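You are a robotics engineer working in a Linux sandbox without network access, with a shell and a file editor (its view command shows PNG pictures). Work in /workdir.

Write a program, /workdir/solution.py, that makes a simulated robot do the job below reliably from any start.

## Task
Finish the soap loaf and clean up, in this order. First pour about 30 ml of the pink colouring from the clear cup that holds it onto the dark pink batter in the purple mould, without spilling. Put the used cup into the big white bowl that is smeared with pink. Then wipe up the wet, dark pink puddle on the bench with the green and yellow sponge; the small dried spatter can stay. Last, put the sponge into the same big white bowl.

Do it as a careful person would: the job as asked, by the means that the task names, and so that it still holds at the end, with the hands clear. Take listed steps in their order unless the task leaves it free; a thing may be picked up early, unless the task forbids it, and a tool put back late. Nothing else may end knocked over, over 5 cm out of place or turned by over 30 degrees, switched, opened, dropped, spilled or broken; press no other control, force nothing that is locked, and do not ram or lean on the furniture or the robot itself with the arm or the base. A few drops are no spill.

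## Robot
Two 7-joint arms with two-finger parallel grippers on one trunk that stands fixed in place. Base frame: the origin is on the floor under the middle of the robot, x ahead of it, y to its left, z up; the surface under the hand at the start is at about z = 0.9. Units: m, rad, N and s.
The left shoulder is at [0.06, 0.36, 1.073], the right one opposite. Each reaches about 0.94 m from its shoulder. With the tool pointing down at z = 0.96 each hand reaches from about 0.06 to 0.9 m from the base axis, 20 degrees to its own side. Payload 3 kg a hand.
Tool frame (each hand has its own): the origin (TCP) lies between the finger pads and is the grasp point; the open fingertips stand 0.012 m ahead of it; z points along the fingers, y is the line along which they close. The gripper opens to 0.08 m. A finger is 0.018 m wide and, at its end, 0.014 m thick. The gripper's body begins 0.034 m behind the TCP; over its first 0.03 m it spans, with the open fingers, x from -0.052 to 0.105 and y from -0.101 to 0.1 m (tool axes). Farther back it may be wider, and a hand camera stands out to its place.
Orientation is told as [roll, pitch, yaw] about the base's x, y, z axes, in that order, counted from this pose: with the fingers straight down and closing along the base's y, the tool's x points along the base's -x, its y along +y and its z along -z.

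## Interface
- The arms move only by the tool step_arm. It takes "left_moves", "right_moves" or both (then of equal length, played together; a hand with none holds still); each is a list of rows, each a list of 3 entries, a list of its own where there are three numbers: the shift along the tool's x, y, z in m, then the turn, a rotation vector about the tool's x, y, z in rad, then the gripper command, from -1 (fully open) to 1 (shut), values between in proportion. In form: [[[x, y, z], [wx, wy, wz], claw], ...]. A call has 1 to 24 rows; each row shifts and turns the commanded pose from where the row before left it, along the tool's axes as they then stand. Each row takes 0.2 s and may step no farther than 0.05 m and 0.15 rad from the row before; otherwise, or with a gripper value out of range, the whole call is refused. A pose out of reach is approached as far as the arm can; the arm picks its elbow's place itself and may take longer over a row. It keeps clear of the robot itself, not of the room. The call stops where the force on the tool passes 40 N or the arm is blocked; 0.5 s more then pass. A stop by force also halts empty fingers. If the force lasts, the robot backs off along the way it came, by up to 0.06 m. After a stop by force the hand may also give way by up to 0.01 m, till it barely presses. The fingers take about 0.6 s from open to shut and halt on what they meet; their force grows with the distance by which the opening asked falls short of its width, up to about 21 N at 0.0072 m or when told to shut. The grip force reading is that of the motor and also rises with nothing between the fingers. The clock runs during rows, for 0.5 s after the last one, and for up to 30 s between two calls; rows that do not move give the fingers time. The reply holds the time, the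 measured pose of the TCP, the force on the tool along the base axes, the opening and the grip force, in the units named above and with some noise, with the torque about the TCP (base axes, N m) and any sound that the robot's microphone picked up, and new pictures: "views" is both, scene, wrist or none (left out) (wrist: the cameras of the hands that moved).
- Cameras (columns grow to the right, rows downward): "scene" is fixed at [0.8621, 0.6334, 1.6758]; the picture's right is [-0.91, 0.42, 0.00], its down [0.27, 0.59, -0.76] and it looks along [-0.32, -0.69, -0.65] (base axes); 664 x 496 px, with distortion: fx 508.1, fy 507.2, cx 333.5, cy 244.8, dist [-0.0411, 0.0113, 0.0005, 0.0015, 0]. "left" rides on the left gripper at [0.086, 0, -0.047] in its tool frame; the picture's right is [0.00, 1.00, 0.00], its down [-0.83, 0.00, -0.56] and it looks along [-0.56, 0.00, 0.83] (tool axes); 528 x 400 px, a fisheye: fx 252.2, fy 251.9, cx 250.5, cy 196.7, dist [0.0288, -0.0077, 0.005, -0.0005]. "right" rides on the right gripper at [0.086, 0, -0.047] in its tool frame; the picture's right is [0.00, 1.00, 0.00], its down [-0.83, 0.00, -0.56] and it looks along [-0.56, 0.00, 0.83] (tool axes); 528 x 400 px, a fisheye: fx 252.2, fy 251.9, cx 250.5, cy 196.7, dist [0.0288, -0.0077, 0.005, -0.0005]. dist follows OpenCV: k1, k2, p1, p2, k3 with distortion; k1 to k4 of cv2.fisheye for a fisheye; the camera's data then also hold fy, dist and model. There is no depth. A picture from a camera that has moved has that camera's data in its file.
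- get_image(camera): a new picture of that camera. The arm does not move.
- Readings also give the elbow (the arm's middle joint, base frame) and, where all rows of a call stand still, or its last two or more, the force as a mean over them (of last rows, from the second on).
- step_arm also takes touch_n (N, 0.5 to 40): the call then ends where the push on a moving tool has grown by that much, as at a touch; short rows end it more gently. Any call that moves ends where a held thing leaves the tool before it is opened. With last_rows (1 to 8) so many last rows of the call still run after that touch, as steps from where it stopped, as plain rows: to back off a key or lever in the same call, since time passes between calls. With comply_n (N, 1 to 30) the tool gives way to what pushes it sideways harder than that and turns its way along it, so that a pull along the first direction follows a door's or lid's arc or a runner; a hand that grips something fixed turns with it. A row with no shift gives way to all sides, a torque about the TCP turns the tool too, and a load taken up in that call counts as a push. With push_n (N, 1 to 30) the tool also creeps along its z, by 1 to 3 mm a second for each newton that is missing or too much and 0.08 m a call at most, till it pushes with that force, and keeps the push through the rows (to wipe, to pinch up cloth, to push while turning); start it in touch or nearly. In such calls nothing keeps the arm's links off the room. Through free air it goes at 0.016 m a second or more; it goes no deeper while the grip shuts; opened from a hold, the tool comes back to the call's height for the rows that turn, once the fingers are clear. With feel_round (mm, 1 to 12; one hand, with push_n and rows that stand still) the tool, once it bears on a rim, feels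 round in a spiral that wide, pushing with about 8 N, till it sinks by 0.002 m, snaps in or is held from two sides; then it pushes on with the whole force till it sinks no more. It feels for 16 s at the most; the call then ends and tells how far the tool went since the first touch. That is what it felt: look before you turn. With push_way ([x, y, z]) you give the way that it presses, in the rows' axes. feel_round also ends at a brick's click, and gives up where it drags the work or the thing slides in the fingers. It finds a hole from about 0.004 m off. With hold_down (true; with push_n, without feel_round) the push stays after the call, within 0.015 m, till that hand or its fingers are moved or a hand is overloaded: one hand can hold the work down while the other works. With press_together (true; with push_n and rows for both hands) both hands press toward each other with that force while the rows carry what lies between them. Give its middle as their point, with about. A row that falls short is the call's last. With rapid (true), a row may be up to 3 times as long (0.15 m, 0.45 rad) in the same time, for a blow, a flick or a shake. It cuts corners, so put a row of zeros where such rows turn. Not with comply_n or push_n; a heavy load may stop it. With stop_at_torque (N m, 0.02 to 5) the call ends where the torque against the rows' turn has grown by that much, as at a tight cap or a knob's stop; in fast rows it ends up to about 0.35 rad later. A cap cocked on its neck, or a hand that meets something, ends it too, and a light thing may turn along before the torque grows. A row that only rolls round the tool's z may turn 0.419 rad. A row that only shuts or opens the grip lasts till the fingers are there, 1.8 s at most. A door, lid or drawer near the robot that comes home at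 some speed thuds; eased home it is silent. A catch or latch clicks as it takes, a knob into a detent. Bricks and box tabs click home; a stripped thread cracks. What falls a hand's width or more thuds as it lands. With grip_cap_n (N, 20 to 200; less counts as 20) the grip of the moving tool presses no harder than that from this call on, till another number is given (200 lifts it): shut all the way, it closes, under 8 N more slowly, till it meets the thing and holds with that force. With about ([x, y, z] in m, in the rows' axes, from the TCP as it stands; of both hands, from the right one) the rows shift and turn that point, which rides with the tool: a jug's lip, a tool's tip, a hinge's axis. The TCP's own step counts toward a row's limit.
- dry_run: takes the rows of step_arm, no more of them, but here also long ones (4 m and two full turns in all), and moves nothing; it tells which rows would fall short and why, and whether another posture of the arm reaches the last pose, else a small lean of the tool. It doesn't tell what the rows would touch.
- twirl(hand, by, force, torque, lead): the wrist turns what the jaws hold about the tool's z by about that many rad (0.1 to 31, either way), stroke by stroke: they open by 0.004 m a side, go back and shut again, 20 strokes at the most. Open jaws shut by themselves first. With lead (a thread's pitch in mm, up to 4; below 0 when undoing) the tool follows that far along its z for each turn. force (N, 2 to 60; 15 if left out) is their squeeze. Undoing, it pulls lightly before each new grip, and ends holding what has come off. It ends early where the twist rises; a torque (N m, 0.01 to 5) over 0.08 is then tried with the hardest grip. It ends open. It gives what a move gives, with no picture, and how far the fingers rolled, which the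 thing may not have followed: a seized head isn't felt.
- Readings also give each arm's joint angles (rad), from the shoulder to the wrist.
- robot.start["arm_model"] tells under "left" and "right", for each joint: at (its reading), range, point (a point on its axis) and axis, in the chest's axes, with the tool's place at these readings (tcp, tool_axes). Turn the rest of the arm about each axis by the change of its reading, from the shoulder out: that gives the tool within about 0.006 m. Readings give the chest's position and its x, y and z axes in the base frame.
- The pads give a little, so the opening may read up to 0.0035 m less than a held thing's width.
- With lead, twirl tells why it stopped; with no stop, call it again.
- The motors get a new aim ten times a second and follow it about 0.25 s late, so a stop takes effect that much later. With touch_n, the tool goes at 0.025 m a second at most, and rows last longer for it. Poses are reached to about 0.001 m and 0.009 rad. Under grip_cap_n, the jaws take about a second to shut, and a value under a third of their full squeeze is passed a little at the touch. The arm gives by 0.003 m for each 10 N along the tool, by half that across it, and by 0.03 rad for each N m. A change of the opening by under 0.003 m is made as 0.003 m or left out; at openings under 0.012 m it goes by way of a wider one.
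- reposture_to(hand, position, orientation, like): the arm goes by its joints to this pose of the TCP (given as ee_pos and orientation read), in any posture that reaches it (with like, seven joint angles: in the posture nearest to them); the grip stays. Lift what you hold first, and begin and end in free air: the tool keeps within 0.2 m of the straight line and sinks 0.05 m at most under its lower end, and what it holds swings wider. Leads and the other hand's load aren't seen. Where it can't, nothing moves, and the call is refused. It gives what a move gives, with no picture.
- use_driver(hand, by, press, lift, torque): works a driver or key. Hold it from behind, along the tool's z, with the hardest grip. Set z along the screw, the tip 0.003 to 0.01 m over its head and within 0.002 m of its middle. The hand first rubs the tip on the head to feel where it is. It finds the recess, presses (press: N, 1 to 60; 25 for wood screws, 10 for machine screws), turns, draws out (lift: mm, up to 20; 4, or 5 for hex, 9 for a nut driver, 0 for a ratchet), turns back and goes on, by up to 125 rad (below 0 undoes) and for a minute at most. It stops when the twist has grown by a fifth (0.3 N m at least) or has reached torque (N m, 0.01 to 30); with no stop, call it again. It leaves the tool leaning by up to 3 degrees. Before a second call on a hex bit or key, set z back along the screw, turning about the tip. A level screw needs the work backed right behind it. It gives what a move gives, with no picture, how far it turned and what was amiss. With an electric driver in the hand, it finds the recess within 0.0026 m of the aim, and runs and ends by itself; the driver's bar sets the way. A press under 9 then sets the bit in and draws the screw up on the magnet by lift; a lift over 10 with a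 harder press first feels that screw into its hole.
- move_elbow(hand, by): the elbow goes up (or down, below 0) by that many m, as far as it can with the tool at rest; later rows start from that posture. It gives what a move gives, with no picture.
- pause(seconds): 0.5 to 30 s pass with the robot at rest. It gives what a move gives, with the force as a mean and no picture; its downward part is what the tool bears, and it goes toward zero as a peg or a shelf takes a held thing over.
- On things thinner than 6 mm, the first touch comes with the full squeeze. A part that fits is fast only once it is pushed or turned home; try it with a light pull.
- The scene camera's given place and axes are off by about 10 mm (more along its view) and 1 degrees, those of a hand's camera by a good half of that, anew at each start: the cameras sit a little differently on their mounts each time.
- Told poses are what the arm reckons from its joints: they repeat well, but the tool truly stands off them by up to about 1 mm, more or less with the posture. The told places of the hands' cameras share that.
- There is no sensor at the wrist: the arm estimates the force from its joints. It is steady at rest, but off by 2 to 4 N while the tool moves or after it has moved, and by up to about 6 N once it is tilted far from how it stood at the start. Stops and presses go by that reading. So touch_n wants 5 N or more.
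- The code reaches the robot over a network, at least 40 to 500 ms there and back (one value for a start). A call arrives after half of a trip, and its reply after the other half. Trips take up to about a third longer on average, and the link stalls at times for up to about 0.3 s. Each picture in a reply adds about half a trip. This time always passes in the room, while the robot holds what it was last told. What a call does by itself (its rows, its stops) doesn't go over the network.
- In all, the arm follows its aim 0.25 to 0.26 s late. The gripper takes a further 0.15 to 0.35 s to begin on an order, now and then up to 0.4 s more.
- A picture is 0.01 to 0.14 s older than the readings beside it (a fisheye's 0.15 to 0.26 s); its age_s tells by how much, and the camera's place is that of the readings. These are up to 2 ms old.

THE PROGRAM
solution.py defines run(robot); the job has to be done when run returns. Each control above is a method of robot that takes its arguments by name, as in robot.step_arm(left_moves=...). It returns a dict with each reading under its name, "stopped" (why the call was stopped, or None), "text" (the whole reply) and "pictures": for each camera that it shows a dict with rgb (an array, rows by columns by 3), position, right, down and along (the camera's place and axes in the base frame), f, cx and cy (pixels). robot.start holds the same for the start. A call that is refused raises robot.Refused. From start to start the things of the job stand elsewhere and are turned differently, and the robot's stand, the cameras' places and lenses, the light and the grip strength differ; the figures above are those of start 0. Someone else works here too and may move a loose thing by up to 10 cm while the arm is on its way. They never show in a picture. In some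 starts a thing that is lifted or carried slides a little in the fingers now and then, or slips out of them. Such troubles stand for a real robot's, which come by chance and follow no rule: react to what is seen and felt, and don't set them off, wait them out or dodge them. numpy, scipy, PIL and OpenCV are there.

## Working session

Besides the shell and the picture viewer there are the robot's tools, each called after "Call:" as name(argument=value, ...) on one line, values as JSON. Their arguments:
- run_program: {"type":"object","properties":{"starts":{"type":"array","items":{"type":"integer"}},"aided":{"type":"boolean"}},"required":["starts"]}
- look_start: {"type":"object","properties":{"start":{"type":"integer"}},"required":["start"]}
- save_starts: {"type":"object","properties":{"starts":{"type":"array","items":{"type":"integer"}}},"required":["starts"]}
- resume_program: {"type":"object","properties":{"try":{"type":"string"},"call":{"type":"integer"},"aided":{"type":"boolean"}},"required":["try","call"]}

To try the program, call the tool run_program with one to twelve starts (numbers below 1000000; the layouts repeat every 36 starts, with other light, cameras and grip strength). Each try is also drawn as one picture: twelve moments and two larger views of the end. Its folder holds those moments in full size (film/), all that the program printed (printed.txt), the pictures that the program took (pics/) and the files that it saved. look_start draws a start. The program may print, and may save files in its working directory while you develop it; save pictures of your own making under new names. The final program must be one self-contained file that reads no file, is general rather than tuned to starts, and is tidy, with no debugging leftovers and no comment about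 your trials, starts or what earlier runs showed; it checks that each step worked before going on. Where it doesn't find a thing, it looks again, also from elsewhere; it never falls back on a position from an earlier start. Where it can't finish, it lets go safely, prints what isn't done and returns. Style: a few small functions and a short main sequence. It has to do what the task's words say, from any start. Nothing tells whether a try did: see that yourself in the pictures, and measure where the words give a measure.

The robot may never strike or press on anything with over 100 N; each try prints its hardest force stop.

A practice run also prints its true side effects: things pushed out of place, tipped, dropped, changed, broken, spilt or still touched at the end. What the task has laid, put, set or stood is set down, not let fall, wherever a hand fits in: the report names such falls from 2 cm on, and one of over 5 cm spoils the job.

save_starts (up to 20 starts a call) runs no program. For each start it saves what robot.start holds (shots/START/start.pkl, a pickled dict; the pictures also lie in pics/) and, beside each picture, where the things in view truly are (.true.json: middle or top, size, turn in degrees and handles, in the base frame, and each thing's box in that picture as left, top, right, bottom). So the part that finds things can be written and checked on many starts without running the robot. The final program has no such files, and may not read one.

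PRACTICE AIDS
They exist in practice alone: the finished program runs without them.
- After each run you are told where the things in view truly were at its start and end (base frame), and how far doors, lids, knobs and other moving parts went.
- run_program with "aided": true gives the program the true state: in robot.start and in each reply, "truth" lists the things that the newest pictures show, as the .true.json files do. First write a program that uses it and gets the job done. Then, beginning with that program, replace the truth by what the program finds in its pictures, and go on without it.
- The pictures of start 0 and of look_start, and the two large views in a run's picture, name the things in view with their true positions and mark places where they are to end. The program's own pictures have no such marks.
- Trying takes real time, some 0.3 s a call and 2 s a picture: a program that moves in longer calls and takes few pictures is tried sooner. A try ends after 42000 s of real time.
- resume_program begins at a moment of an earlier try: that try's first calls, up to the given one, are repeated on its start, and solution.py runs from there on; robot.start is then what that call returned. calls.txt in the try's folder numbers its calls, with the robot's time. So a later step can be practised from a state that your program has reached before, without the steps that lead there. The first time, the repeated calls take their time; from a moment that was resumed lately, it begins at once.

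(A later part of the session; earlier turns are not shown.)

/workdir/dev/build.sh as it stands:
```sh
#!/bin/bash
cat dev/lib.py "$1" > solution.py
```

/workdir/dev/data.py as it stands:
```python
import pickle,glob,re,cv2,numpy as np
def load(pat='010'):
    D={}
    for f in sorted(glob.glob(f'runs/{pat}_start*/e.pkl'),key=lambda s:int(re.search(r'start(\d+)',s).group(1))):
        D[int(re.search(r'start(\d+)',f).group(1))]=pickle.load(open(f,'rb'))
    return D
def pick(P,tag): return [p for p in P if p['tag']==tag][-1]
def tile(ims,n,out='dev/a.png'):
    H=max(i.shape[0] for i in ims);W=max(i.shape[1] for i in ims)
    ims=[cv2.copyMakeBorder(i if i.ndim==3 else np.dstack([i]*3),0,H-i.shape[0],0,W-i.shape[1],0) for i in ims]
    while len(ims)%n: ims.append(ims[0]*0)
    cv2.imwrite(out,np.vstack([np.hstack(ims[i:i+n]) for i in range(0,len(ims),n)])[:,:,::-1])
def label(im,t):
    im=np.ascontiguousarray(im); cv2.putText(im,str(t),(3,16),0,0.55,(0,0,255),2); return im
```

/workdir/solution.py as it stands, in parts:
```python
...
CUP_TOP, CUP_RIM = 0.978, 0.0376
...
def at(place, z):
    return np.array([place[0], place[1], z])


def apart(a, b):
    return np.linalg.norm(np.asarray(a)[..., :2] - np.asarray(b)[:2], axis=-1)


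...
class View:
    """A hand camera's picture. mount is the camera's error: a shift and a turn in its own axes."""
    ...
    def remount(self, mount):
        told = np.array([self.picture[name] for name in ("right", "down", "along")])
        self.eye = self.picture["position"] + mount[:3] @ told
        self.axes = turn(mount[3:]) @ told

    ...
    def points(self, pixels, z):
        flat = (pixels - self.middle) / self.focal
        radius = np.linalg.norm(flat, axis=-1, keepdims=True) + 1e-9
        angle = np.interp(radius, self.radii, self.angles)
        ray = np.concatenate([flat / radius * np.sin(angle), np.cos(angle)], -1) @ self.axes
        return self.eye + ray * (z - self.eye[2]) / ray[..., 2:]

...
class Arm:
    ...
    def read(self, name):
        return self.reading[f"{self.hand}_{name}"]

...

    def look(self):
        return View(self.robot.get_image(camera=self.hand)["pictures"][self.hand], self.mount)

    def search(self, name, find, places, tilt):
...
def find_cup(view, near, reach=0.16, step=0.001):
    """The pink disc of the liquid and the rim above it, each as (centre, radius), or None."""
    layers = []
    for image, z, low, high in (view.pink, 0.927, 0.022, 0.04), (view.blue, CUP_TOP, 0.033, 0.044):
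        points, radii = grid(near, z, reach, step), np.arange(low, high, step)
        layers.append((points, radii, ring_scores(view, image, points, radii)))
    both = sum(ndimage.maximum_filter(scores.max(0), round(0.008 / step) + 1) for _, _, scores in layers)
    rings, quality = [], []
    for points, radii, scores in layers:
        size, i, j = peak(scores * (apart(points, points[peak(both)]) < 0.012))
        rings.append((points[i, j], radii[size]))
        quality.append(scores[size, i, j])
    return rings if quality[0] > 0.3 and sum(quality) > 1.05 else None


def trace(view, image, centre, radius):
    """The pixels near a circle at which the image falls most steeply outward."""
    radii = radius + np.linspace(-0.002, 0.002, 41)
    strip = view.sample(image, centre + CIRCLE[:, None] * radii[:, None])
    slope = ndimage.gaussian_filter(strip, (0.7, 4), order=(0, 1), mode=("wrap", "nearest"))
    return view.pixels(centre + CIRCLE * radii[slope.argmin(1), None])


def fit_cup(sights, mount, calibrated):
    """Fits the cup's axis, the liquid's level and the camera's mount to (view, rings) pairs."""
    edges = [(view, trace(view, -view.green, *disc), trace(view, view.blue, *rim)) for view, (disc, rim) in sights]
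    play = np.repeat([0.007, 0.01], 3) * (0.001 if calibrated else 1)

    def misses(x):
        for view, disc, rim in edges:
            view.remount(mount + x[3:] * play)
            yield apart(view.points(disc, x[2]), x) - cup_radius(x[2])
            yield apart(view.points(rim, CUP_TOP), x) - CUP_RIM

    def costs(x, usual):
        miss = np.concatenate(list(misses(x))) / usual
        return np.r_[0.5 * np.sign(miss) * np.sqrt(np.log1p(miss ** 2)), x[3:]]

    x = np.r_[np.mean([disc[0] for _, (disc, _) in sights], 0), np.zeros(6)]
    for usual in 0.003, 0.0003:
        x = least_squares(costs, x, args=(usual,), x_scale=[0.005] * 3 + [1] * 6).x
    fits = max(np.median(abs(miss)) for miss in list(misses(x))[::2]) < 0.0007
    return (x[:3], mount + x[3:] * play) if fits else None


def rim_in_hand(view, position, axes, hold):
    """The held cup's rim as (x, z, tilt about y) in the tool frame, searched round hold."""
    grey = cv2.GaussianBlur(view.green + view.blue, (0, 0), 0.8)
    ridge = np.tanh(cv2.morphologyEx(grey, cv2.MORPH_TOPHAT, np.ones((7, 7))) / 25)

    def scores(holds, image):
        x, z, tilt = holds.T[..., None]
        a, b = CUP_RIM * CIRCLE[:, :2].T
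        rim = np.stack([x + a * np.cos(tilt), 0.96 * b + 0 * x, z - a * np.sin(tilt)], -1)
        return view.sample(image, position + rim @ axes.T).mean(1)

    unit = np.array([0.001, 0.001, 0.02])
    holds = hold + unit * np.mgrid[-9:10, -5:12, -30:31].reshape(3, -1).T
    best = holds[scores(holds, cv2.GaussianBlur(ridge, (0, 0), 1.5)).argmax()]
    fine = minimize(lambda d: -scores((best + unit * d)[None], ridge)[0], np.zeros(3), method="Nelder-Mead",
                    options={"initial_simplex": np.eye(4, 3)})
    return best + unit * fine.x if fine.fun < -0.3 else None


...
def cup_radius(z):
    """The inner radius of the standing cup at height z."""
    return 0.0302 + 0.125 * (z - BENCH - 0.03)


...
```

View /workdir/dev/a.png

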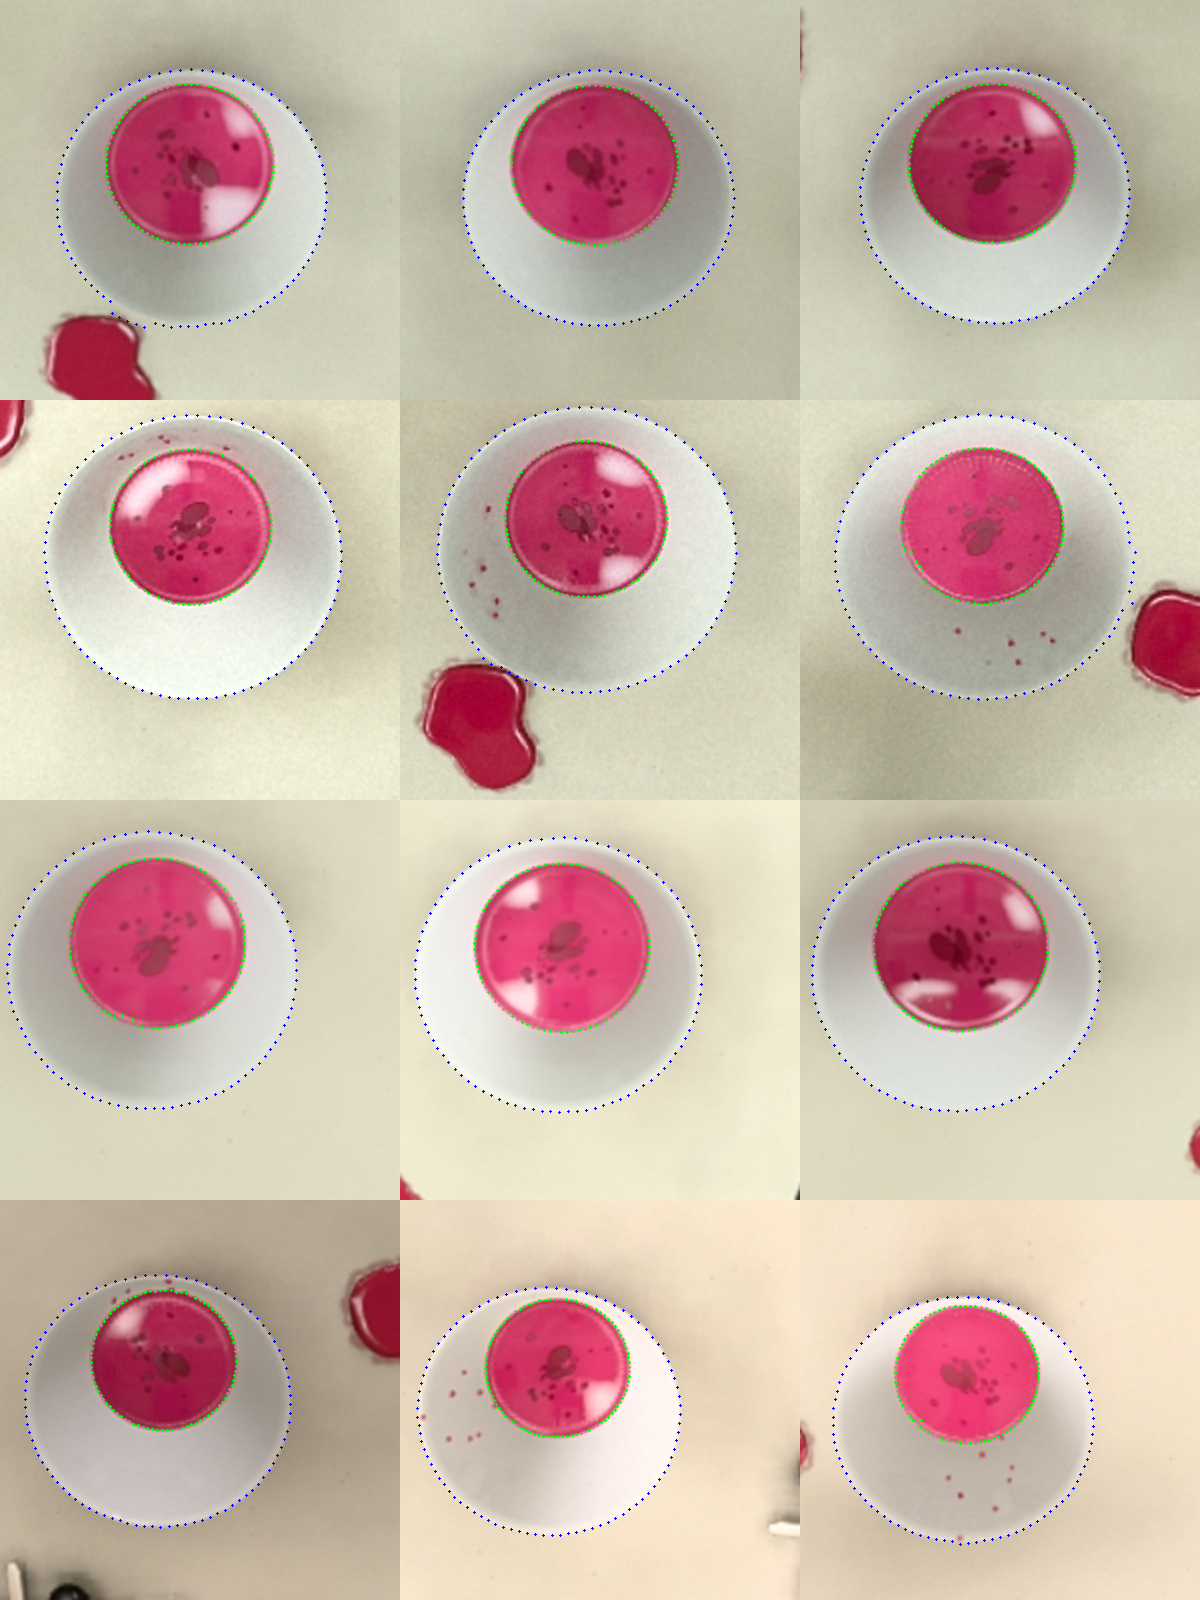

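```bash
cd /workdir; python3 - <<'E'
s=open('solution.py').read()
s=s.replace("(view.pink, 0.927, 0.022, 0.04), (view.blue, CUP_TOP, 0.033, 0.044)","(view.pink, 0.927, 0.021, 0.042), (view.blue, CUP_TOP, 0.031, 0.048)")
a=s.index('def fit_cup'); b=s.index('def rim_in_hand')
s=s[:a]+'''def fit_cup(sights, mount, calibrated):
    """Fits the centre of the liquid's surface and the camera's mount to (view, rings) pairs.

    Each view may place the cup a little differently; None if they are too far apart for that.
    """
    edges = [(view, trace(view, -view.green, *disc), trace(view, view.blue, *rim)) for view, (disc, rim) in sights]
    play = np.repeat([0.008, 0.01], 3) * (0.001 if calibrated else 1)

    def costs(x, usual):
        level, error, places = x[0], x[1:7], x[7:].reshape(-1, 2)
        misses = []
        for (view, disc, rim), place in zip(edges, places):
            view.remount(mount + error * play)
            misses += [apart(view.points(disc, level), place) - cup_radius(level),
                       apart(view.points(rim, CUP_TOP), place) - CUP_RIM]
        miss = np.concatenate(misses) / usual
        spread = (places - places.mean(0)).ravel() / 0.0005
        return np.r_[0.5 * np.sign(miss) * np.sqrt(np.log1p(miss ** 2)), error, spread]

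    x = np.r_[0.927, np.zeros(6), np.ravel([disc[0][:2] for _, (disc, _) in sights])]
    for usual in 0.002, 0.0003:
        x = least_squares(costs, x, args=(usual,), x_scale="jac").x
    places = x[7:].reshape(-1, 2)
    if apart(places, places.mean(0)).max() > 0.002:
        return None
    return at(places[-1], x[0]), mount + x[1:7] * play


'''+s[b:]
s=s.replace('''    def look(self):
        return View(''','''    def look(self):
        self.reading = self.robot.pause(seconds=0.5)
        return View(''')
open('solution.py','w').write(s)
E
python3 dev/t3.py
```

```text
0 t65 | R [ 5 -5 -1] xy [0.8 0.9] h 30.6 near 1.0 after 23.9 | L [-5 -4  5] xy [-0.3 -0.4] h 23.7 near 1.0 V [73.1 54.2 53.6] model 40.7 t 1.3
1 t63 | R [-6 -7 -2] xy [ 1.5 -1. ] h 30.2 near 1.0 after 25.7 | L [ 2  3 -7] xy [-0.9  0.1] h 25.3 near 1.0 V [71.8 59.2 58.1] model 47.4 t 1.3
2 t70 | R [-3 -3  5] xy [0.  2.3] h 30.3 near 13.6 after 18.5 | L [-2  1 20] xy [ 0.6 -0.9] h 19.2 near 2.0 V [72.1 39.9 41.7] model 25.7 t 1.3
5 t65 | R [  3  -7 -13] xy [1.9 0.1] h 30.0 near 1.4 after 23.7 | L [1 4 4] xy [-0.3 -0.5] h 24.0 near 1.4 V [71.3 53.8 54.4] model 40.7 t 1.3
6 t70 | R [-4  0 -1] xy [-1.9 -1.5] h 30.3 near 9.1 after 18.6 | L [-2  3  4] xy [-0.5  0.3] h 18.9 near 1.4 V [72.3 40.2 40.9] model 25.7 t 1.2
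7 t65 | R [-1 -3 -4] xy [2.2 0.6] h 30.0 near 3.0 after 22.8 | L [  0  -1 -11] xy [-0.3 -0.9] h 23.2 near 1.4 V [71.2 51.2 52.2] model 40.7 t 1.3
8 t65 | R [ 1  0 -5] xy [-0.3  1.3] h 30.8 near 1.0 after 24.8 | L [-4  1 -2] xy [-0.2 -0.8] h 24.3 near 1.0 V [73.5 56.6 55.3] model 40.7 t 1.2
9 t67 | R [  5  -1 -14] xy [0.7 1.2] h 30.2 near 1.0 after 21.1 | L [-2  3 -2] xy [-0.9 -0.3] h 21.6 near 0.0 V [72.  46.8 47.9] model 34.4 t 1.3
10 t73 | R [ -1   3 -12] xy [0.4 1.6] h 30.0 near 1.0 after 15.4 | L [ 6 -5  1] xy [-0.6 -1. ] h 16.2 near 0.0 V [71.2 32.  33.9] model 18.0 t 1.3
12 t66 | R [ 6  2 16] xy [-0.3  2.1] h 30.4 near 0.0 after 23.3 | L [-2  6 -4] xy [0.2 0.1] h 22.5 near 1.4 V [72.4 52.5 50.3] model 37.5 t 1.3
13 t68 | R [-5  0 -3] xy [-0.9  1.4] h 30.4 near 0.0 after 21.0 | L [ 5  1 -6] xy [ 0.5 -1.5] h 20.8 near 1.0 V [72.4 46.5 45.9] model 31.4 t 1.2
14 t69 | R [-1  3  5] xy [1.1 1.7] h 30.0 near 1.0 after 19.4 | L [-1 -2 -5] xy [-0.5 -0.7] h 19.5 near 2.2 V [71.4 42.3 42.4] model 28.5 t 1.3
23 t68 | R [-4  2 -9] xy [-1.5 -1.8] h 30.4 near 2.0 after 12.7 | L [ -6   2 -14] xy [-0.   0.2] h 18.8 near 3.2 V [72.4 25.1 40.6] model 31.4 t 1.4
```

```bash
cd /workdir; wc solution.py; cp solution.py dev/solution_draft1.py; sed -n 1,330p solution.py
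```

```text
  677  3567 30058 solution.py
"""Pours colouring onto the soap loaf, wipes up the puddle, and puts cup and sponge into the bowl.

The right hand pours; the left hand, which reaches the bowl, does the rest.
Lengths are in m, angles in rad, volumes in ml, places in the base frame.
"""
import cv2
import numpy as np
from scipy import ndimage
from scipy.optimize import brentq, least_squares, minimize
from scipy.spatial.transform import Rotation

DOSE = 30.0
BENCH = 0.9
CUP_TOP, CUP_RIM = 0.978, 0.0376
MOULD_TOP, MOULD_SIZE = 0.98, (0.246, 0.077)
BOWL_TOP, BOWL_RIM = 1.025, 0.0955
SPONGE_TOP, SPONGE_SIZE = 0.932, (0.096, 0.066)
CARRY = 1.14  # height of the TCP at which a load clears the things on the bench
OPEN = 0.08
UP = np.array([0.0, 0.0, 1.0])
CIRCLE = np.array([[np.cos(a), np.sin(a), 0.0] for a in np.radians(np.arange(0, 360, 4))])

# Places (x, y) from which to search, in the order in which they are tried.
OVER_RIGHT = [(0.5, -0.17), (0.58, -0.3), (0.52, 0.02), (0.4, -0.3)]
OVER_LEFT = [(0.47, 0.08), (0.52, -0.08), (0.45, 0.25), (0.36, 0.0)]
BEFORE_MOULD = [(0.62, -0.08), (0.68, -0.2), (0.66, 0.02)]
BEFORE_BOWL = [(0.56, 0.13), (0.62, 0.25), (0.6, 0.02)]


class Trouble(Exception):
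    """A step did not work out."""


def turn(vector):
    return Rotation.from_rotvec(vector).as_matrix()


def frame(yaw=0.0, tilt=0.0):
    """Tool axes: fingers down, tilted so that the camera's side rises, then turned by yaw."""
    return turn([0, 0, yaw]) @ turn([0, tilt, 0]) @ np.diag([-1.0, 1.0, -1.0])


def heading(yaw):
    return np.array([np.cos(yaw), np.sin(yaw), 0.0])


def at(place, z):
    return np.array([place[0], place[1], z])


def apart(a, b):
    return np.linalg.norm(np.asarray(a)[..., :2] - np.asarray(b)[:2], axis=-1)


def nearest(angle, to, period):
    return (angle - to + period / 2) % period - period / 2 + to


# ---------------------------------------------------------------- camera and arm

class View:
    """A hand camera's picture. mount is the camera's error: a shift and a turn in its own axes."""

    def __init__(self, picture, mount):
        self.picture = picture
        self.red, self.green, self.blue = cv2.split(picture["rgb"].astype(np.float32))
        self.pink = np.minimum(self.red - self.green, 2 * (self.blue - self.green)).clip(0)
        self.focal = np.array([picture["f"], picture["fy"]])
        self.middle = np.array([picture["cx"], picture["cy"]])
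        self.angles = np.linspace(0, 2, 800)
        self.radii = self.angles * np.polyval([*picture["dist"][3::-1], 1], self.angles ** 2)
        self.remount(mount)

    def remount(self, mount):
        told = np.array([self.picture[name] for name in ("right", "down", "along")])
        self.eye = self.picture["position"] + mount[:3] @ told
        self.axes = turn(mount[3:]) @ told

    def pixels(self, points):
        ray = (points - self.eye) @ self.axes.T
        side = np.linalg.norm(ray[..., :2], axis=-1, keepdims=True) + 1e-9
        radius = np.interp(np.arctan2(side, ray[..., 2:]), self.angles, self.radii)
        return self.middle + self.focal * ray[..., :2] * radius / side

    def points(self, pixels, z):
        flat = (pixels - self.middle) / self.focal
        radius = np.linalg.norm(flat, axis=-1, keepdims=True) + 1e-9
        angle = np.interp(radius, self.radii, self.angles)
        ray = np.concatenate([flat / radius * np.sin(angle), np.cos(angle)], -1) @ self.axes
        return self.eye + ray * (z - self.eye[2]) / ray[..., 2:]

    def sample(self, image, points):
        return cv2.remap(image, self.pixels(points).astype(np.float32), None, cv2.INTER_CUBIC)

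    def colour(self, low, high, saturation):
        """1 where the hue lies between low and high (degrees), else 0."""
        hsv = cv2.cvtColor(cv2.GaussianBlur(self.picture["rgb"], (3, 3), 0), cv2.COLOR_RGB2HSV)
        mask = cv2.inRange(hsv, (low // 2, int(255 * saturation), 20), (high // 2, 255, 255))
        return mask.astype(np.float32) / 255


class Arm:
    def __init__(self, robot, hand):
        self.robot, self.hand, self.side = robot, hand, 1 if hand == "left" else -1
        self.reading = robot.start
        self.position, self.axes = self.measured()
        self.gap = OPEN
        self.taken_at = None  # the pose in which the load was grasped
        self.mount, self.calibrated = np.zeros(6), False

    def read(self, name):
        return self.reading[f"{self.hand}_{name}"]

    def measured(self):
        told = Rotation.from_euler("xyz", self.read("orientation")).as_matrix()
        return np.array(self.read("ee_pos")), told @ frame()

    def holding(self):
        return self.read("gripper_force") > 2

    def yaw(self, axes):
        """The yaw of these axes, within the range of this arm's wrist."""
        return nearest(np.arctan2(-axes[0, 1], axes[1, 1]), -1.2 * self.side, 2 * np.pi)

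    def play(self, poses, **options):
        """One call through the poses. Returns why it did not arrive, or None."""
        rows = []
        for position, axes in poses:
            shift = self.axes.T @ (position - self.position)
            twist = Rotation.from_matrix(self.axes.T @ axes).as_rotvec()
            rows.append([shift.tolist(), twist.tolist(), 1 - 2 * self.gap / OPEN])
            self.position, self.axes = position, axes
        try:
            self.reading = self.robot.step_arm(**{f"{self.hand}_moves": rows}, views="none", **options)
            why = self.reading["stopped"]
        except self.robot.Refused as refusal:
            why = str(refusal)
        if not why and np.linalg.norm(self.measured()[0] - self.position) > 0.012:
            why = "out of reach"
        if why:
            self.position, self.axes = self.measured()
        return why

    def follow(self, poses, **options):
        for first in range(0, len(poses), 24):
            why = self.play(poses[first:first + 24], **options)
            if self.taken_at and not self.holding():
                raise Trouble(f"the {self.hand} hand lost its load")
            if why and "touch_n" in options and "force" in why:
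                return
            if why:
                raise Trouble(f"the {self.hand} arm did not arrive: {why}")

    def go(self, position, axes=None, speed=0.18, spin=0.65, **options):
        """Moves in a straight line, turning the way round that the wrist allows."""
        axes = self.axes if axes is None else axes
        yaw, sweep = self.yaw(self.axes), self.yaw(axes) - self.yaw(self.axes)
        lean = turn([0, 0, -yaw]) @ self.axes
        swing = Rotation.from_matrix(turn([0, 0, -yaw - sweep]) @ axes @ lean.T).as_rotvec()
        way = np.asarray(position) - self.position
        seconds = max(np.linalg.norm(way) / speed, np.hypot(sweep, np.linalg.norm(swing)) / spin)
        self.follow([(self.position + t * way, turn([0, 0, yaw + t * sweep]) @ turn(t * swing) @ lean)
                     for t in np.linspace(0, 1, int(seconds / 0.2) + 2)[1:]], **options)

    def rise(self, z, **options):
        if self.position[2] < z:
            self.go(at(self.position, z), **options)

    def grip(self, gap):
        self.gap, self.taken_at = gap, None
        for _ in range(2):
            if not self.play([(self.position, self.axes)] * 6, grip_cap_n=20):
                break

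    def grasp(self, position, gap):
        """Lowers the open fingers round a thing, takes it and lifts it off the bench."""
        self.go(position, touch_n=6)
        if self.position[2] > position[2] + 0.005:
            raise Trouble(f"the {self.hand} hand met something on its way down")
        self.grip(gap)
        self.taken_at = self.position, self.axes
        self.go(self.position + 0.05 * UP, speed=0.05)

    def set_down(self, position, axes=None, gap=OPEN):
        """Lowers the load to position, or till it bears, and draws the opened hand off it."""
        self.go(position + 0.02 * UP, axes, speed=0.08)
        self.go(position, speed=0.015, touch_n=5)
        self.grip(gap)
        self.go(self.position + 0.07 * UP, speed=0.07)

    def let_go(self):
        """Puts back whatever is still held, and raises the open hand."""
        if self.taken_at and self.holding():
            position, axes = self.taken_at
            if apart(self.position, position) > 0.02:
                self.go(at(self.position, CARRY), frame(self.yaw(self.axes)), speed=0.06, spin=0.3)
                self.go(at(position, CARRY), axes, speed=0.1)
            self.set_down(position - 0.003 * UP, axes)
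        self.grip(OPEN)
        self.rise(CARRY, speed=0.1)

    def park(self):
        self.rise(1.18)
        self.go([0.35, 0.45 * self.side, 1.25], frame(-1.3 * self.side, -0.2))

    def look(self):
        self.reading = self.robot.pause(seconds=0.5)
        return View(self.robot.get_image(camera=self.hand)["pictures"][self.hand], self.mount)

    def search(self, name, find, places, tilt):
        """Looks from one place after another till find sees the thing."""
        self.rise(CARRY)
        for place in places:
            self.go(at(place, 1.27), frame(0, tilt))
            found = find(self.look())
            if found is not None:
                return found
        raise Trouble(f"the {name} was not found")


# ---------------------------------------------------------------- finding things

def grid(centre, z, reach, step):
    """A square of level points round centre."""
    steps = step * np.arange(-round(reach / step), round(reach / step) + 1)
    x, y = np.meshgrid(centre[0] + steps, centre[1] + steps, indexing="ij")
    return np.dstack([x, y, np.full_like(x, z)])


def peak(scores):
    return np.unravel_index(scores.argmax(), scores.shape)


def ring_scores(view, image, points, radii):
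    """For each radius and point: the share of a circle there along which the image falls outward."""
    step = points[1, 0, 0] - points[0, 0, 0]
    slopes = np.array(np.gradient(cv2.GaussianBlur(view.sample(image, points), (0, 0), 1)))
    slopes /= -np.hypot(np.hypot(*slopes), 1.0)
    offsets = grid((0, 0), 0, max(radii) + 2 * step, step)
    distance = apart(offsets, (0, 0)) + 1e-9
    scores = []
    for radius in radii:
        ring = (1 - abs(distance - radius) / step).clip(0)
        scores.append(sum(cv2.filter2D(slopes[k], -1, ring * offsets[..., k] / distance / ring.sum(),
                                       borderType=cv2.BORDER_CONSTANT) for k in (0, 1)))
    return np.array(scores)


def find_cup(view, near, reach=0.16, step=0.001):
    """The pink disc of the liquid and the rim above it, each as (centre, radius), or None."""
    layers = []
    for image, z, low, high in (view.pink, 0.927, 0.021, 0.042), (view.blue, CUP_TOP, 0.031, 0.048):
        points, radii = grid(near, z, reach, step), np.arange(low, high, step)
        layers.append((points, radii, ring_scores(view, image, points, radii)))
    both = sum(ndimage.maximum_filter(scores.max(0), round(0.008 / step) + 1) for _, _, scores in layers)
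    rings, quality = [], []
    for points, radii, scores in layers:
        size, i, j = peak(scores * (apart(points, points[peak(both)]) < 0.012))
        rings.append((points[i, j], radii[size]))
        quality.append(scores[size, i, j])
    return rings if quality[0] > 0.3 and sum(quality) > 1.05 else None


def trace(view, image, centre, radius):
    """The pixels near a circle at which the image falls most steeply outward."""
    radii = radius + np.linspace(-0.002, 0.002, 41)
    strip = view.sample(image, centre + CIRCLE[:, None] * radii[:, None])
    slope = ndimage.gaussian_filter(strip, (0.7, 4), order=(0, 1), mode=("wrap", "nearest"))
    return view.pixels(centre + CIRCLE * radii[slope.argmin(1), None])


def fit_cup(sights, mount, calibrated):
    """Fits the centre of the liquid's surface and the camera's mount to (view, rings) pairs.

    Each view may place the cup a little differently; None if they are too far apart for that.
    """
    edges = [(view, trace(view, -view.green, *disc), trace(view, view.blue, *rim)) for view, (disc, rim) in sights]
    play = np.repeat([0.008, 0.01], 3) * (0.001 if calibrated else 1)

    def costs(x, usual):
        level, error, places = x[0], x[1:7], x[7:].reshape(-1, 2)
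        misses = []
        for (view, disc, rim), place in zip(edges, places):
            view.remount(mount + error * play)
            misses += [apart(view.points(disc, level), place) - cup_radius(level),
                       apart(view.points(rim, CUP_TOP), place) - CUP_RIM]
        miss = np.concatenate(misses) / usual
        spread = (places - places.mean(0)).ravel() / 0.0005
        return np.r_[0.5 * np.sign(miss) * np.sqrt(np.log1p(miss ** 2)), error, spread]

    x = np.r_[0.927, np.zeros(6), np.ravel([disc[0][:2] for _, (disc, _) in sights])]
    for usual in 0.002, 0.0003:
        x = least_squares(costs, x, args=(usual,), x_scale="jac").x
    places = x[7:].reshape(-1, 2)
    if apart(places, places.mean(0)).max() > 0.002:
        return None
    return at(places[-1], x[0]), mount + x[1:7] * play


def rim_in_hand(view, position, axes, hold):
    """The held cup's rim as (x, z, tilt about y) in the tool frame, searched round hold."""
    grey = cv2.GaussianBlur(view.green + view.blue, (0, 0), 0.8)
    ridge = np.tanh(cv2.morphologyEx(grey, cv2.MORPH_TOPHAT, np.ones((7, 7))) / 25)

    def scores(holds, image):
        x, z, tilt = holds.T[..., None]
        a, b = CUP_RIM * CIRCLE[:, :2].T
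        rim = np.stack([x + a * np.cos(tilt), 0.96 * b + 0 * x, z - a * np.sin(tilt)], -1)
        return view.sample(image, position + rim @ axes.T).mean(1)

    unit = np.array([0.001, 0.001, 0.02])
    holds = hold + unit * np.mgrid[-9:10, -5:12, -30:31].reshape(3, -1).T
    best = holds[scores(holds, cv2.GaussianBlur(ridge, (0, 0), 1.5)).argmax()]
    fine = minimize(lambda d: -scores((best + unit * d)[None], ridge)[0], np.zeros(3), method="Nelder-Mead",
                    options={"initial_simplex": np.eye(4, 3)})
    return best + unit * fine.x if fine.fun < -0.3 else None


def find_mould(view, near=(0.85, -0.05), share=0.5):
    """The centre and yaw of the mould's purple rim, if that share of it is seen."""
    points, offsets = grid(near, MOULD_TOP, 0.3, 0.002), grid((0, 0), 0, 0.14, 0.002)
    purple = view.sample(view.colour(262, 304, 0.4), points)
    best, found = share, None
    for yaw in np.radians(np.arange(-40, 41, 2)):
        outside = (abs(offsets @ turn([0, 0, yaw]))[..., :2] - np.divide(MOULD_SIZE, 2)).max(-1)
        rim, margin = abs(outside + 0.004) < 0.004, abs(outside - 0.004) < 0.004
        scores = cv2.filter2D(purple, -1, (rim * 1.0 - margin) / rim.sum(), borderType=cv2.BORDER_CONSTANT)
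        if scores.max() > best:
            best, found = scores.max(), (points[peak(scores)], yaw)
    return found
```

```bash
cd /workdir; sed -n 330,800p solution.py
```

```text
    return found


def find_bowl(view, near=(0.75, 0.15)):
    """The centre of the big white rim that has pink smears inside it, or None."""
    points = grid(near, BOWL_TOP, 0.26, 0.002)
    scores = ring_scores(view, view.blue, points, BOWL_RIM + np.arange(-0.008, 0.011, 0.002)).max(0)
    centre = points[peak(scores)]
    smears = (view.sample(view.pink, points) > 25)[apart(points, centre) < BOWL_RIM].mean()
    return centre if scores.max() > 0.3 and 0.003 < smears < 0.3 else None


def sponge_colours(view):
    green = view.colour(90, 165, 0.35)
    either = np.maximum(green, view.colour(42, 90, 0.45))
    return green, cv2.morphologyEx(either, cv2.MORPH_CLOSE, np.ones((3, 3)))


def blobs(mask):
    """The patches of a mask, with their holes filled."""
    labels, count = ndimage.label(ndimage.binary_fill_holes(mask))
    sizes = np.bincount(labels.ravel())
    return [labels == k for k in range(1, count + 1) if sizes[k] >= 4]


def find_sponge(view):
    """The centre and yaw of the sponge on the bench: where both its top and its foot are in its outline."""
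    green, either = sponge_colours(view)
    top, foot = (grid((0.4, 0.05), z, 0.4, 0.002) for z in (SPONGE_TOP - 0.002, BENCH + 0.004))
    greenness = view.sample(green, top)
    for blob in blobs((view.sample(either, top) > 0.5) & (view.sample(either, foot) > 0.5)):
        centre, size, degrees = cv2.minAreaRect(top[blob][:, :2].astype(np.float32) * 1000)
        sides = np.sort(size)[::-1] / 1000 / SPONGE_SIZE
        if abs(sides - 1).max() < 0.3 and greenness[blob].mean() > 0.03:
            return at(centre, 0) / 1000, np.radians(degrees + 90 * (size[0] < size[1]))
    return None


def pink_patches(view, near, reach, edge):
    """The pink patches on the bench short of x = edge, as arrays of points, the largest first."""
    points = grid(near, BENCH, reach, 0.002)
    pink = view.sample(view.pink / (view.red + 20), points) > 0.12
    patches = [points[blob] for blob in blobs(ndimage.binary_closing(pink, iterations=2))]
    return sorted((patch for patch in patches if patch[:, 0].max() < edge), key=len, reverse=True)


def find_puddle(view, edge):
    patches = pink_patches(view, (0.45, 0.0), 0.3, edge)
    return patches[0] if patches and len(patches[0]) > 200 else None


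def free_spot(view, edge):
    """A bare place on the bench, short of x = edge, that both hands reach."""
    points = grid((0.42, 0.0), BENCH, 0.3, 0.004)
    rgb = cv2.medianBlur(view.sample(view.picture["rgb"], points), 3) + 1.0
    shade = np.log(rgb / np.median(rgb[apart(points, (0.42, 0.0)) < 0.15], 0))
    bare = (np.ptp(shade, axis=-1) < 0.2) & (shade.mean(-1) > -0.45)
    room = ndimage.distance_transform_edt(bare) * 0.004
    usable = (points[..., 0] > 0.36) & (points[..., 0] < edge) & (abs(points[..., 1]) < 0.17)
    best = peak(np.where(usable, room.clip(0, 0.11) - 0.1 * apart(points, (0.45, 0.0)), -1))
    if room[best] < 0.05:
        raise Trouble("there is no room to set the cup down")
    return points[best]


# ---------------------------------------------------------------- the cup

def cup_radius(z):
    """The inner radius of the standing cup at height z."""
    return 0.0302 + 0.125 * (z - BENCH - 0.03)


def volume_below(level):
    z = np.linspace(BENCH + 0.002, level, 200)
    return 1e6 * np.pi * np.mean(cup_radius(z) ** 2) * np.ptp(z)


def volume_kept(tilt):
    """What stays in the cup at this tilt, with the liquid standing a little over the lip."""
    z = np.linspace(BENCH + 0.002, CUP_TOP, 200)
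    shore = cup_radius(CUP_TOP) - ((CUP_TOP - z) * np.cos(tilt) + 0.001) / np.sin(tilt)
    wet = np.arccos(np.clip(shore / cup_radius(z), -1, 1))
    return 1e6 * np.mean(cup_radius(z) ** 2 * (wet - np.sin(2 * wet) / 2)) * np.ptp(z)


def tilt_to_keep(volume):
    return brentq(lambda tilt: volume_kept(tilt) - np.clip(volume, 1, 220), 0.1, 1.6)


def locate_cup(arm, near, yaw):
    """The centre of the liquid's surface, seen from above; the hand ends turned to yaw.

    The first time, the hand looks from three sides, which also calibrates its camera.
    """
    for _ in range(5):
        if near is None:
            places = OVER_LEFT if arm.hand == "left" else OVER_RIGHT
            near = arm.search("cup", lambda view: find_cup(view, (0.45, -0.1), 0.36, 0.002), places, 0.3)[0][0]
        sights = []
        for side in [yaw] if arm.calibrated else [yaw + 3.0, yaw + 1.5, yaw]:
            arm.rise(1.06)
            arm.go(at(near, 1.065) + 0.05 * heading(side), frame(side, 0.2))
            view = arm.look()
            rings = find_cup(view, near)
            if rings is None or apart(rings[0][0], near) > (0.015 if arm.calibrated else 0.03):
                near = rings and rings[0][0]
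                break
            sights.append((view, rings))
        else:
            fit = fit_cup(sights, arm.mount, arm.calibrated)
            if fit:
                arm.mount, arm.calibrated = fit[1], True
                return fit[0]
    raise Trouble("the cup could not be measured")


def take_cup(arm, cup, axes, depth):
    """Grasps the cup from above, depth under its rim, after a last look that it has not been moved."""
    for _ in range(4):
        arm.go(at(cup, 1.05), axes)
        arm.go(at(cup, 1.005), speed=0.1)
        rings, before = find_cup(arm.look(), cup, 0.08), cup
        if rings is None or apart(rings[1][0], cup) > 0.003:
            cup = locate_cup(arm, cup, arm.yaw(axes))
            arm.go(at(cup, 1.05), axes)
        if apart(cup, before) < 0.003:
            arm.go(at(cup, 1.005), speed=0.1)
            arm.grasp(at(cup, CUP_TOP - depth), 0.064)
            return
    raise Trouble("the cup does not stay in its place")


class HeldCup:
    """The cup in the pouring hand; follows where it slides in the fingers."""

    def __init__(self, arm, depth):
        self.arm = arm
        self.hold = np.array([0.0, -depth, 0.0])
        self.seen = None
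        self.check()

    def check(self):
        view = self.arm.look()
        seen = rim_in_hand(view, *self.arm.measured(), self.hold)
        if seen is not None and self.seen is None:
            self.seen = seen
        elif seen is not None and (abs(seen - self.seen) > [0.003, 0.003, 0.035]).any():
            self.hold, self.seen = self.hold + seen - self.seen, seen
        return view

    def pose(self, point, tilt, ahead=0.0):
        """The tool pose for the cup at this tilt toward the robot, with the point of its mouth
        that lies so far ahead of the middle at point."""
        cup = frame(np.pi + 0.2, tilt)
        axes = cup @ turn([0, -self.hold[2], 0])
        return point + ahead * cup[:, 0] - axes @ [self.hold[0], 0, self.hold[1]], axes

    def pouring(self, mould, tilt):
        """The tool pose with the lip over the mould, as low as the cup's foot allows."""
        lip = mould[0] - 0.048 * heading(mould[1]) + (0.015 + max(0.078 * np.cos(tilt), 0.04)) * UP
        return self.pose(lip, tilt, ahead=0.036)

    def tip(self, mould, start, end, rate):
        tilts = np.linspace(start, end, int(abs(end - start) / rate / 0.2) + 2)
        self.arm.go(*self.pouring(mould, start), speed=0.05, spin=0.15)
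        self.arm.follow([self.pouring(mould, tilt) for tilt in tilts[1:]])


def pour(held, mould, first, last):
    """Takes the cup to the mould, tips it from where it is about to run to the last tilt, and back."""
    arm, safe = held.arm, min(0.6, first - 0.25)
    arm.rise(CARRY - 0.02, speed=0.08)
    aside = held.pose(at(mould[0], CARRY) - [0.29, 0.03, 0], 0)
    arm.go(*aside, speed=0.1, spin=0.55)
    for away in 0, 0.08, -0.08, 0, 0, 0:
        position, axes = held.pouring(mould, safe)
        arm.go(position + [-0.03, away, 0.03], axes, speed=0.08, spin=0.25)
        seen, before = find_mould(held.check(), mould[0], 0.2), mould
        mould = seen or mould
        if seen and not away and apart(seen[0], before[0]) < 0.02:
            break
    else:
        raise Trouble("the mould is not where it was")
    held.tip(mould, safe, first - 0.05, 0.1)
    held.check()
    held.tip(mould, first - 0.05, last, 0.045)
    arm.robot.pause(seconds=4)
    held.check()
    held.tip(mould, last, safe, 0.22)
    arm.go(arm.position + [-0.03, 0, 0.03], speed=0.05)
    arm.go(*held.pose(at(mould[0], CARRY) - [0.29, 0.03, 0], 0), speed=0.08, spin=0.25)


# ---------------------------------------------------------------- the bowl and the sponge

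def approach_bowl(arm, bowl, axes):
    """Carries the load to just short of the bowl, and returns where the bowl now stands."""
    arm.rise(CARRY, speed=0.08)
    for back in 0.09, 0.14, 0.09, 0.04, 0.09:
        arm.go(at(bowl, CARRY) - [back, -0.01, 0], axes, speed=0.1)
        seen = find_bowl(arm.look(), bowl)
        if seen is not None and apart(seen, bowl) < 0.025:
            return seen
        bowl = bowl if seen is None else seen
    raise Trouble("the bowl is not where it was")


def look_into_bowl(arm, bowl):
    arm.go(at(bowl, 1.12) - [0.06, -0.01, 0], speed=0.1)
    arm.go(at(bowl, 1.17) - [0.1, -0.02, 0], frame(np.pi, 0.45))
    return arm.look()


def take_sponge(arm, sponge, slanted=False):
    """Grasps the sponge by its long sides: from above at its middle, or slanted at one end."""
    for _ in range(6):
        centre, yaw = sponge or arm.search("sponge", find_sponge, OVER_LEFT, 0.3)
        yaw = nearest(yaw, -2.3 if slanted else -0.6, np.pi)
        if slanted:
            position, axes, gap = at(centre, 0.925) + 0.036 * heading(yaw), frame(yaw, 0.96), 0.03
        else:
            position, axes, gap = at(centre, 0.926), frame(yaw), 0.036
        arm.go(position + 0.07 * UP, axes)
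        sponge = find_sponge(arm.look())
        if sponge and apart(sponge[0], centre) < 0.004 and abs(np.sin(sponge[1] - yaw)) < 0.08:
            arm.go(position + 0.025 * UP, speed=0.1)
            arm.grasp(position, gap)
            return
    raise Trouble("the sponge does not stay in its place")


def rub(arm, patch):
    """Draws the pressed sponge slowly across a patch and back, a little farther."""
    x, low, high = patch[:, 0].mean(), patch[:, 1].min(), patch[:, 1].max()
    for start, end in (high + 0.05, low - 0.03), (low - 0.09, high + 0.04):
        arm.go([x, start, 0.96], frame(), speed=0.12)
        arm.go([x, start, 0.9225], speed=0.05)
        arm.go([x, end, 0.9225], speed=0.025)
        arm.go([x, end, 0.96], speed=0.05)


# ---------------------------------------------------------------- the job

class Job:
    """The four steps. Each looks for what it needs, so it can be begun again after a trouble."""

    def __init__(self, robot):
        self.left, self.right = Arm(robot, "left"), Arm(robot, "right")
        self.cup = self.bowl = self.fill = self.edge = self.wiped = None
        self.allowance = 0.0  # tilt that the cup has needed beyond the reckoned one

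    def pour_colouring(self):
        arm = self.right
        self.left.park()
        mould = arm.search("mould", find_mould, BEFORE_MOULD, 0.0)
        self.edge = mould[0][0] - 0.26  # the open bench ends here
        self.cup = locate_cup(arm, self.cup, 0.0)
        self.fill = self.fill or volume_below(self.cup[2])
        for _ in range(3):
            volume = volume_below(self.cup[2])
            if self.fill - volume > DOSE - 4:
                print(f"Poured {self.fill - volume:.1f} ml of {self.fill:.1f} ml.")
                return arm.park()
            last = tilt_to_keep(self.fill - DOSE) + self.allowance
            take_cup(arm, self.cup, frame(), 0.008)
            held = HeldCup(arm, 0.008)
            pour(held, mould, min(tilt_to_keep(volume), last), last)
            spot = free_spot(self.left.look(), self.edge - 0.07)
            arm.go(*held.pose(at(spot, 1.08), 0), speed=0.1)
            held.check()
            arm.set_down(*held.pose(at(spot, CUP_TOP - 0.008), 0))
            self.cup = locate_cup(arm, spot, 3.0)
            self.allowance = np.clip(last - tilt_to_keep(volume_below(self.cup[2])), 0, 0.1)
        raise Trouble("too little colouring came out")

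    def put_cup_away(self):
        arm = self.left
        self.bowl = arm.search("bowl", find_bowl, BEFORE_BOWL, 0.0)
        self.cup = locate_cup(arm, self.cup, -3.1)
        take_cup(arm, self.cup, frame(np.pi, 0.14), 0.001)
        self.bowl = approach_bowl(arm, self.bowl, frame(np.pi + 0.25, 0.14))
        arm.go(at(self.bowl, 1.12) - [0.03, 0, 0], speed=0.1)
        arm.go(at(self.bowl, 1.06), speed=0.06)
        arm.go(at(self.bowl, 1.025) + [0.021, 0, 0], speed=0.05)
        arm.set_down(at(arm.position, 0.987))
        rings = find_cup(look_into_bowl(arm, self.bowl), self.bowl)
        if rings is None or apart(rings[0][0], self.bowl) > BOWL_RIM:
            raise Trouble("the cup is not seen in the bowl")

    def wipe_puddle(self):
        arm = self.left
        if self.wiped is None:
            self.wiped = arm.search("puddle", lambda view: find_puddle(view, self.edge), OVER_LEFT, 0.3)
        patch, middle = self.wiped, self.wiped.mean(0)
        take_sponge(arm, None)
        for _ in range(5):
            rub(arm, patch)
            arm.go(at(middle, 1.1) + [0.07, 0, 0], frame(0, 0.15))
            patches = pink_patches(arm.look(), middle, 0.18, self.edge)
            if not patches:
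                return
            patch = patches[0]
        raise Trouble("pink is still on the bench")

    def put_sponge_away(self):
        """Held by one end, the sponge hangs down far enough to be stood beside the cup."""
        arm, spot = self.left, self.wiped.mean(0) + [0, 0.07, 0]
        if not arm.holding():
            take_sponge(arm, None)
        arm.go(at(spot, 1.0), frame(-2.3))
        arm.set_down(at(spot, 0.925))
        take_sponge(arm, find_sponge(arm.look()), slanted=True)
        arm.go(at(arm.position, CARRY), frame(np.pi, 0.1), speed=0.1)
        self.bowl = approach_bowl(arm, self.bowl, frame(np.pi, 0.1))
        arm.go(at(self.bowl, CARRY) - [0.057, 0, 0], frame(np.pi, -0.1), speed=0.08)
        arm.go(at(self.bowl, 1.055) - [0.057, 0, 0], speed=0.05)
        arm.set_down(at(self.bowl, 0.993) - [0.048, 0, 0], gap=0.07)
        view, points = look_into_bowl(arm, self.bowl), grid(self.bowl, 0.99, BOWL_RIM, 0.002)
        if view.sample(sponge_colours(view)[1], points)[apart(points, self.bowl) < BOWL_RIM].mean() < 0.03:
            raise Trouble("the sponge is not seen in the bowl")


def persist(step, arm):
    """Tries a step up to four times, letting go safely after each trouble."""
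    for _ in range(4):
        try:
            step()
            return True
        except Trouble as trouble:
            print(f"{step.__name__}: {trouble}")
        for _ in range(2):
            try:
                arm.let_go()
                break
            except Trouble as trouble:
                print(f"letting go: {trouble}")
    return False


def run(robot):
    job = Job(robot)
    steps = [(job.pour_colouring, job.right), (job.put_cup_away, job.left),
             (job.wipe_puddle, job.left), (job.put_sponge_away, job.left)]
    for done, (step, arm) in enumerate(steps):
        if not persist(step, arm):
            print("Not done:", ", ".join(step.__name__ for step, _ in steps[done:]))
            return
    print("Done.")
```

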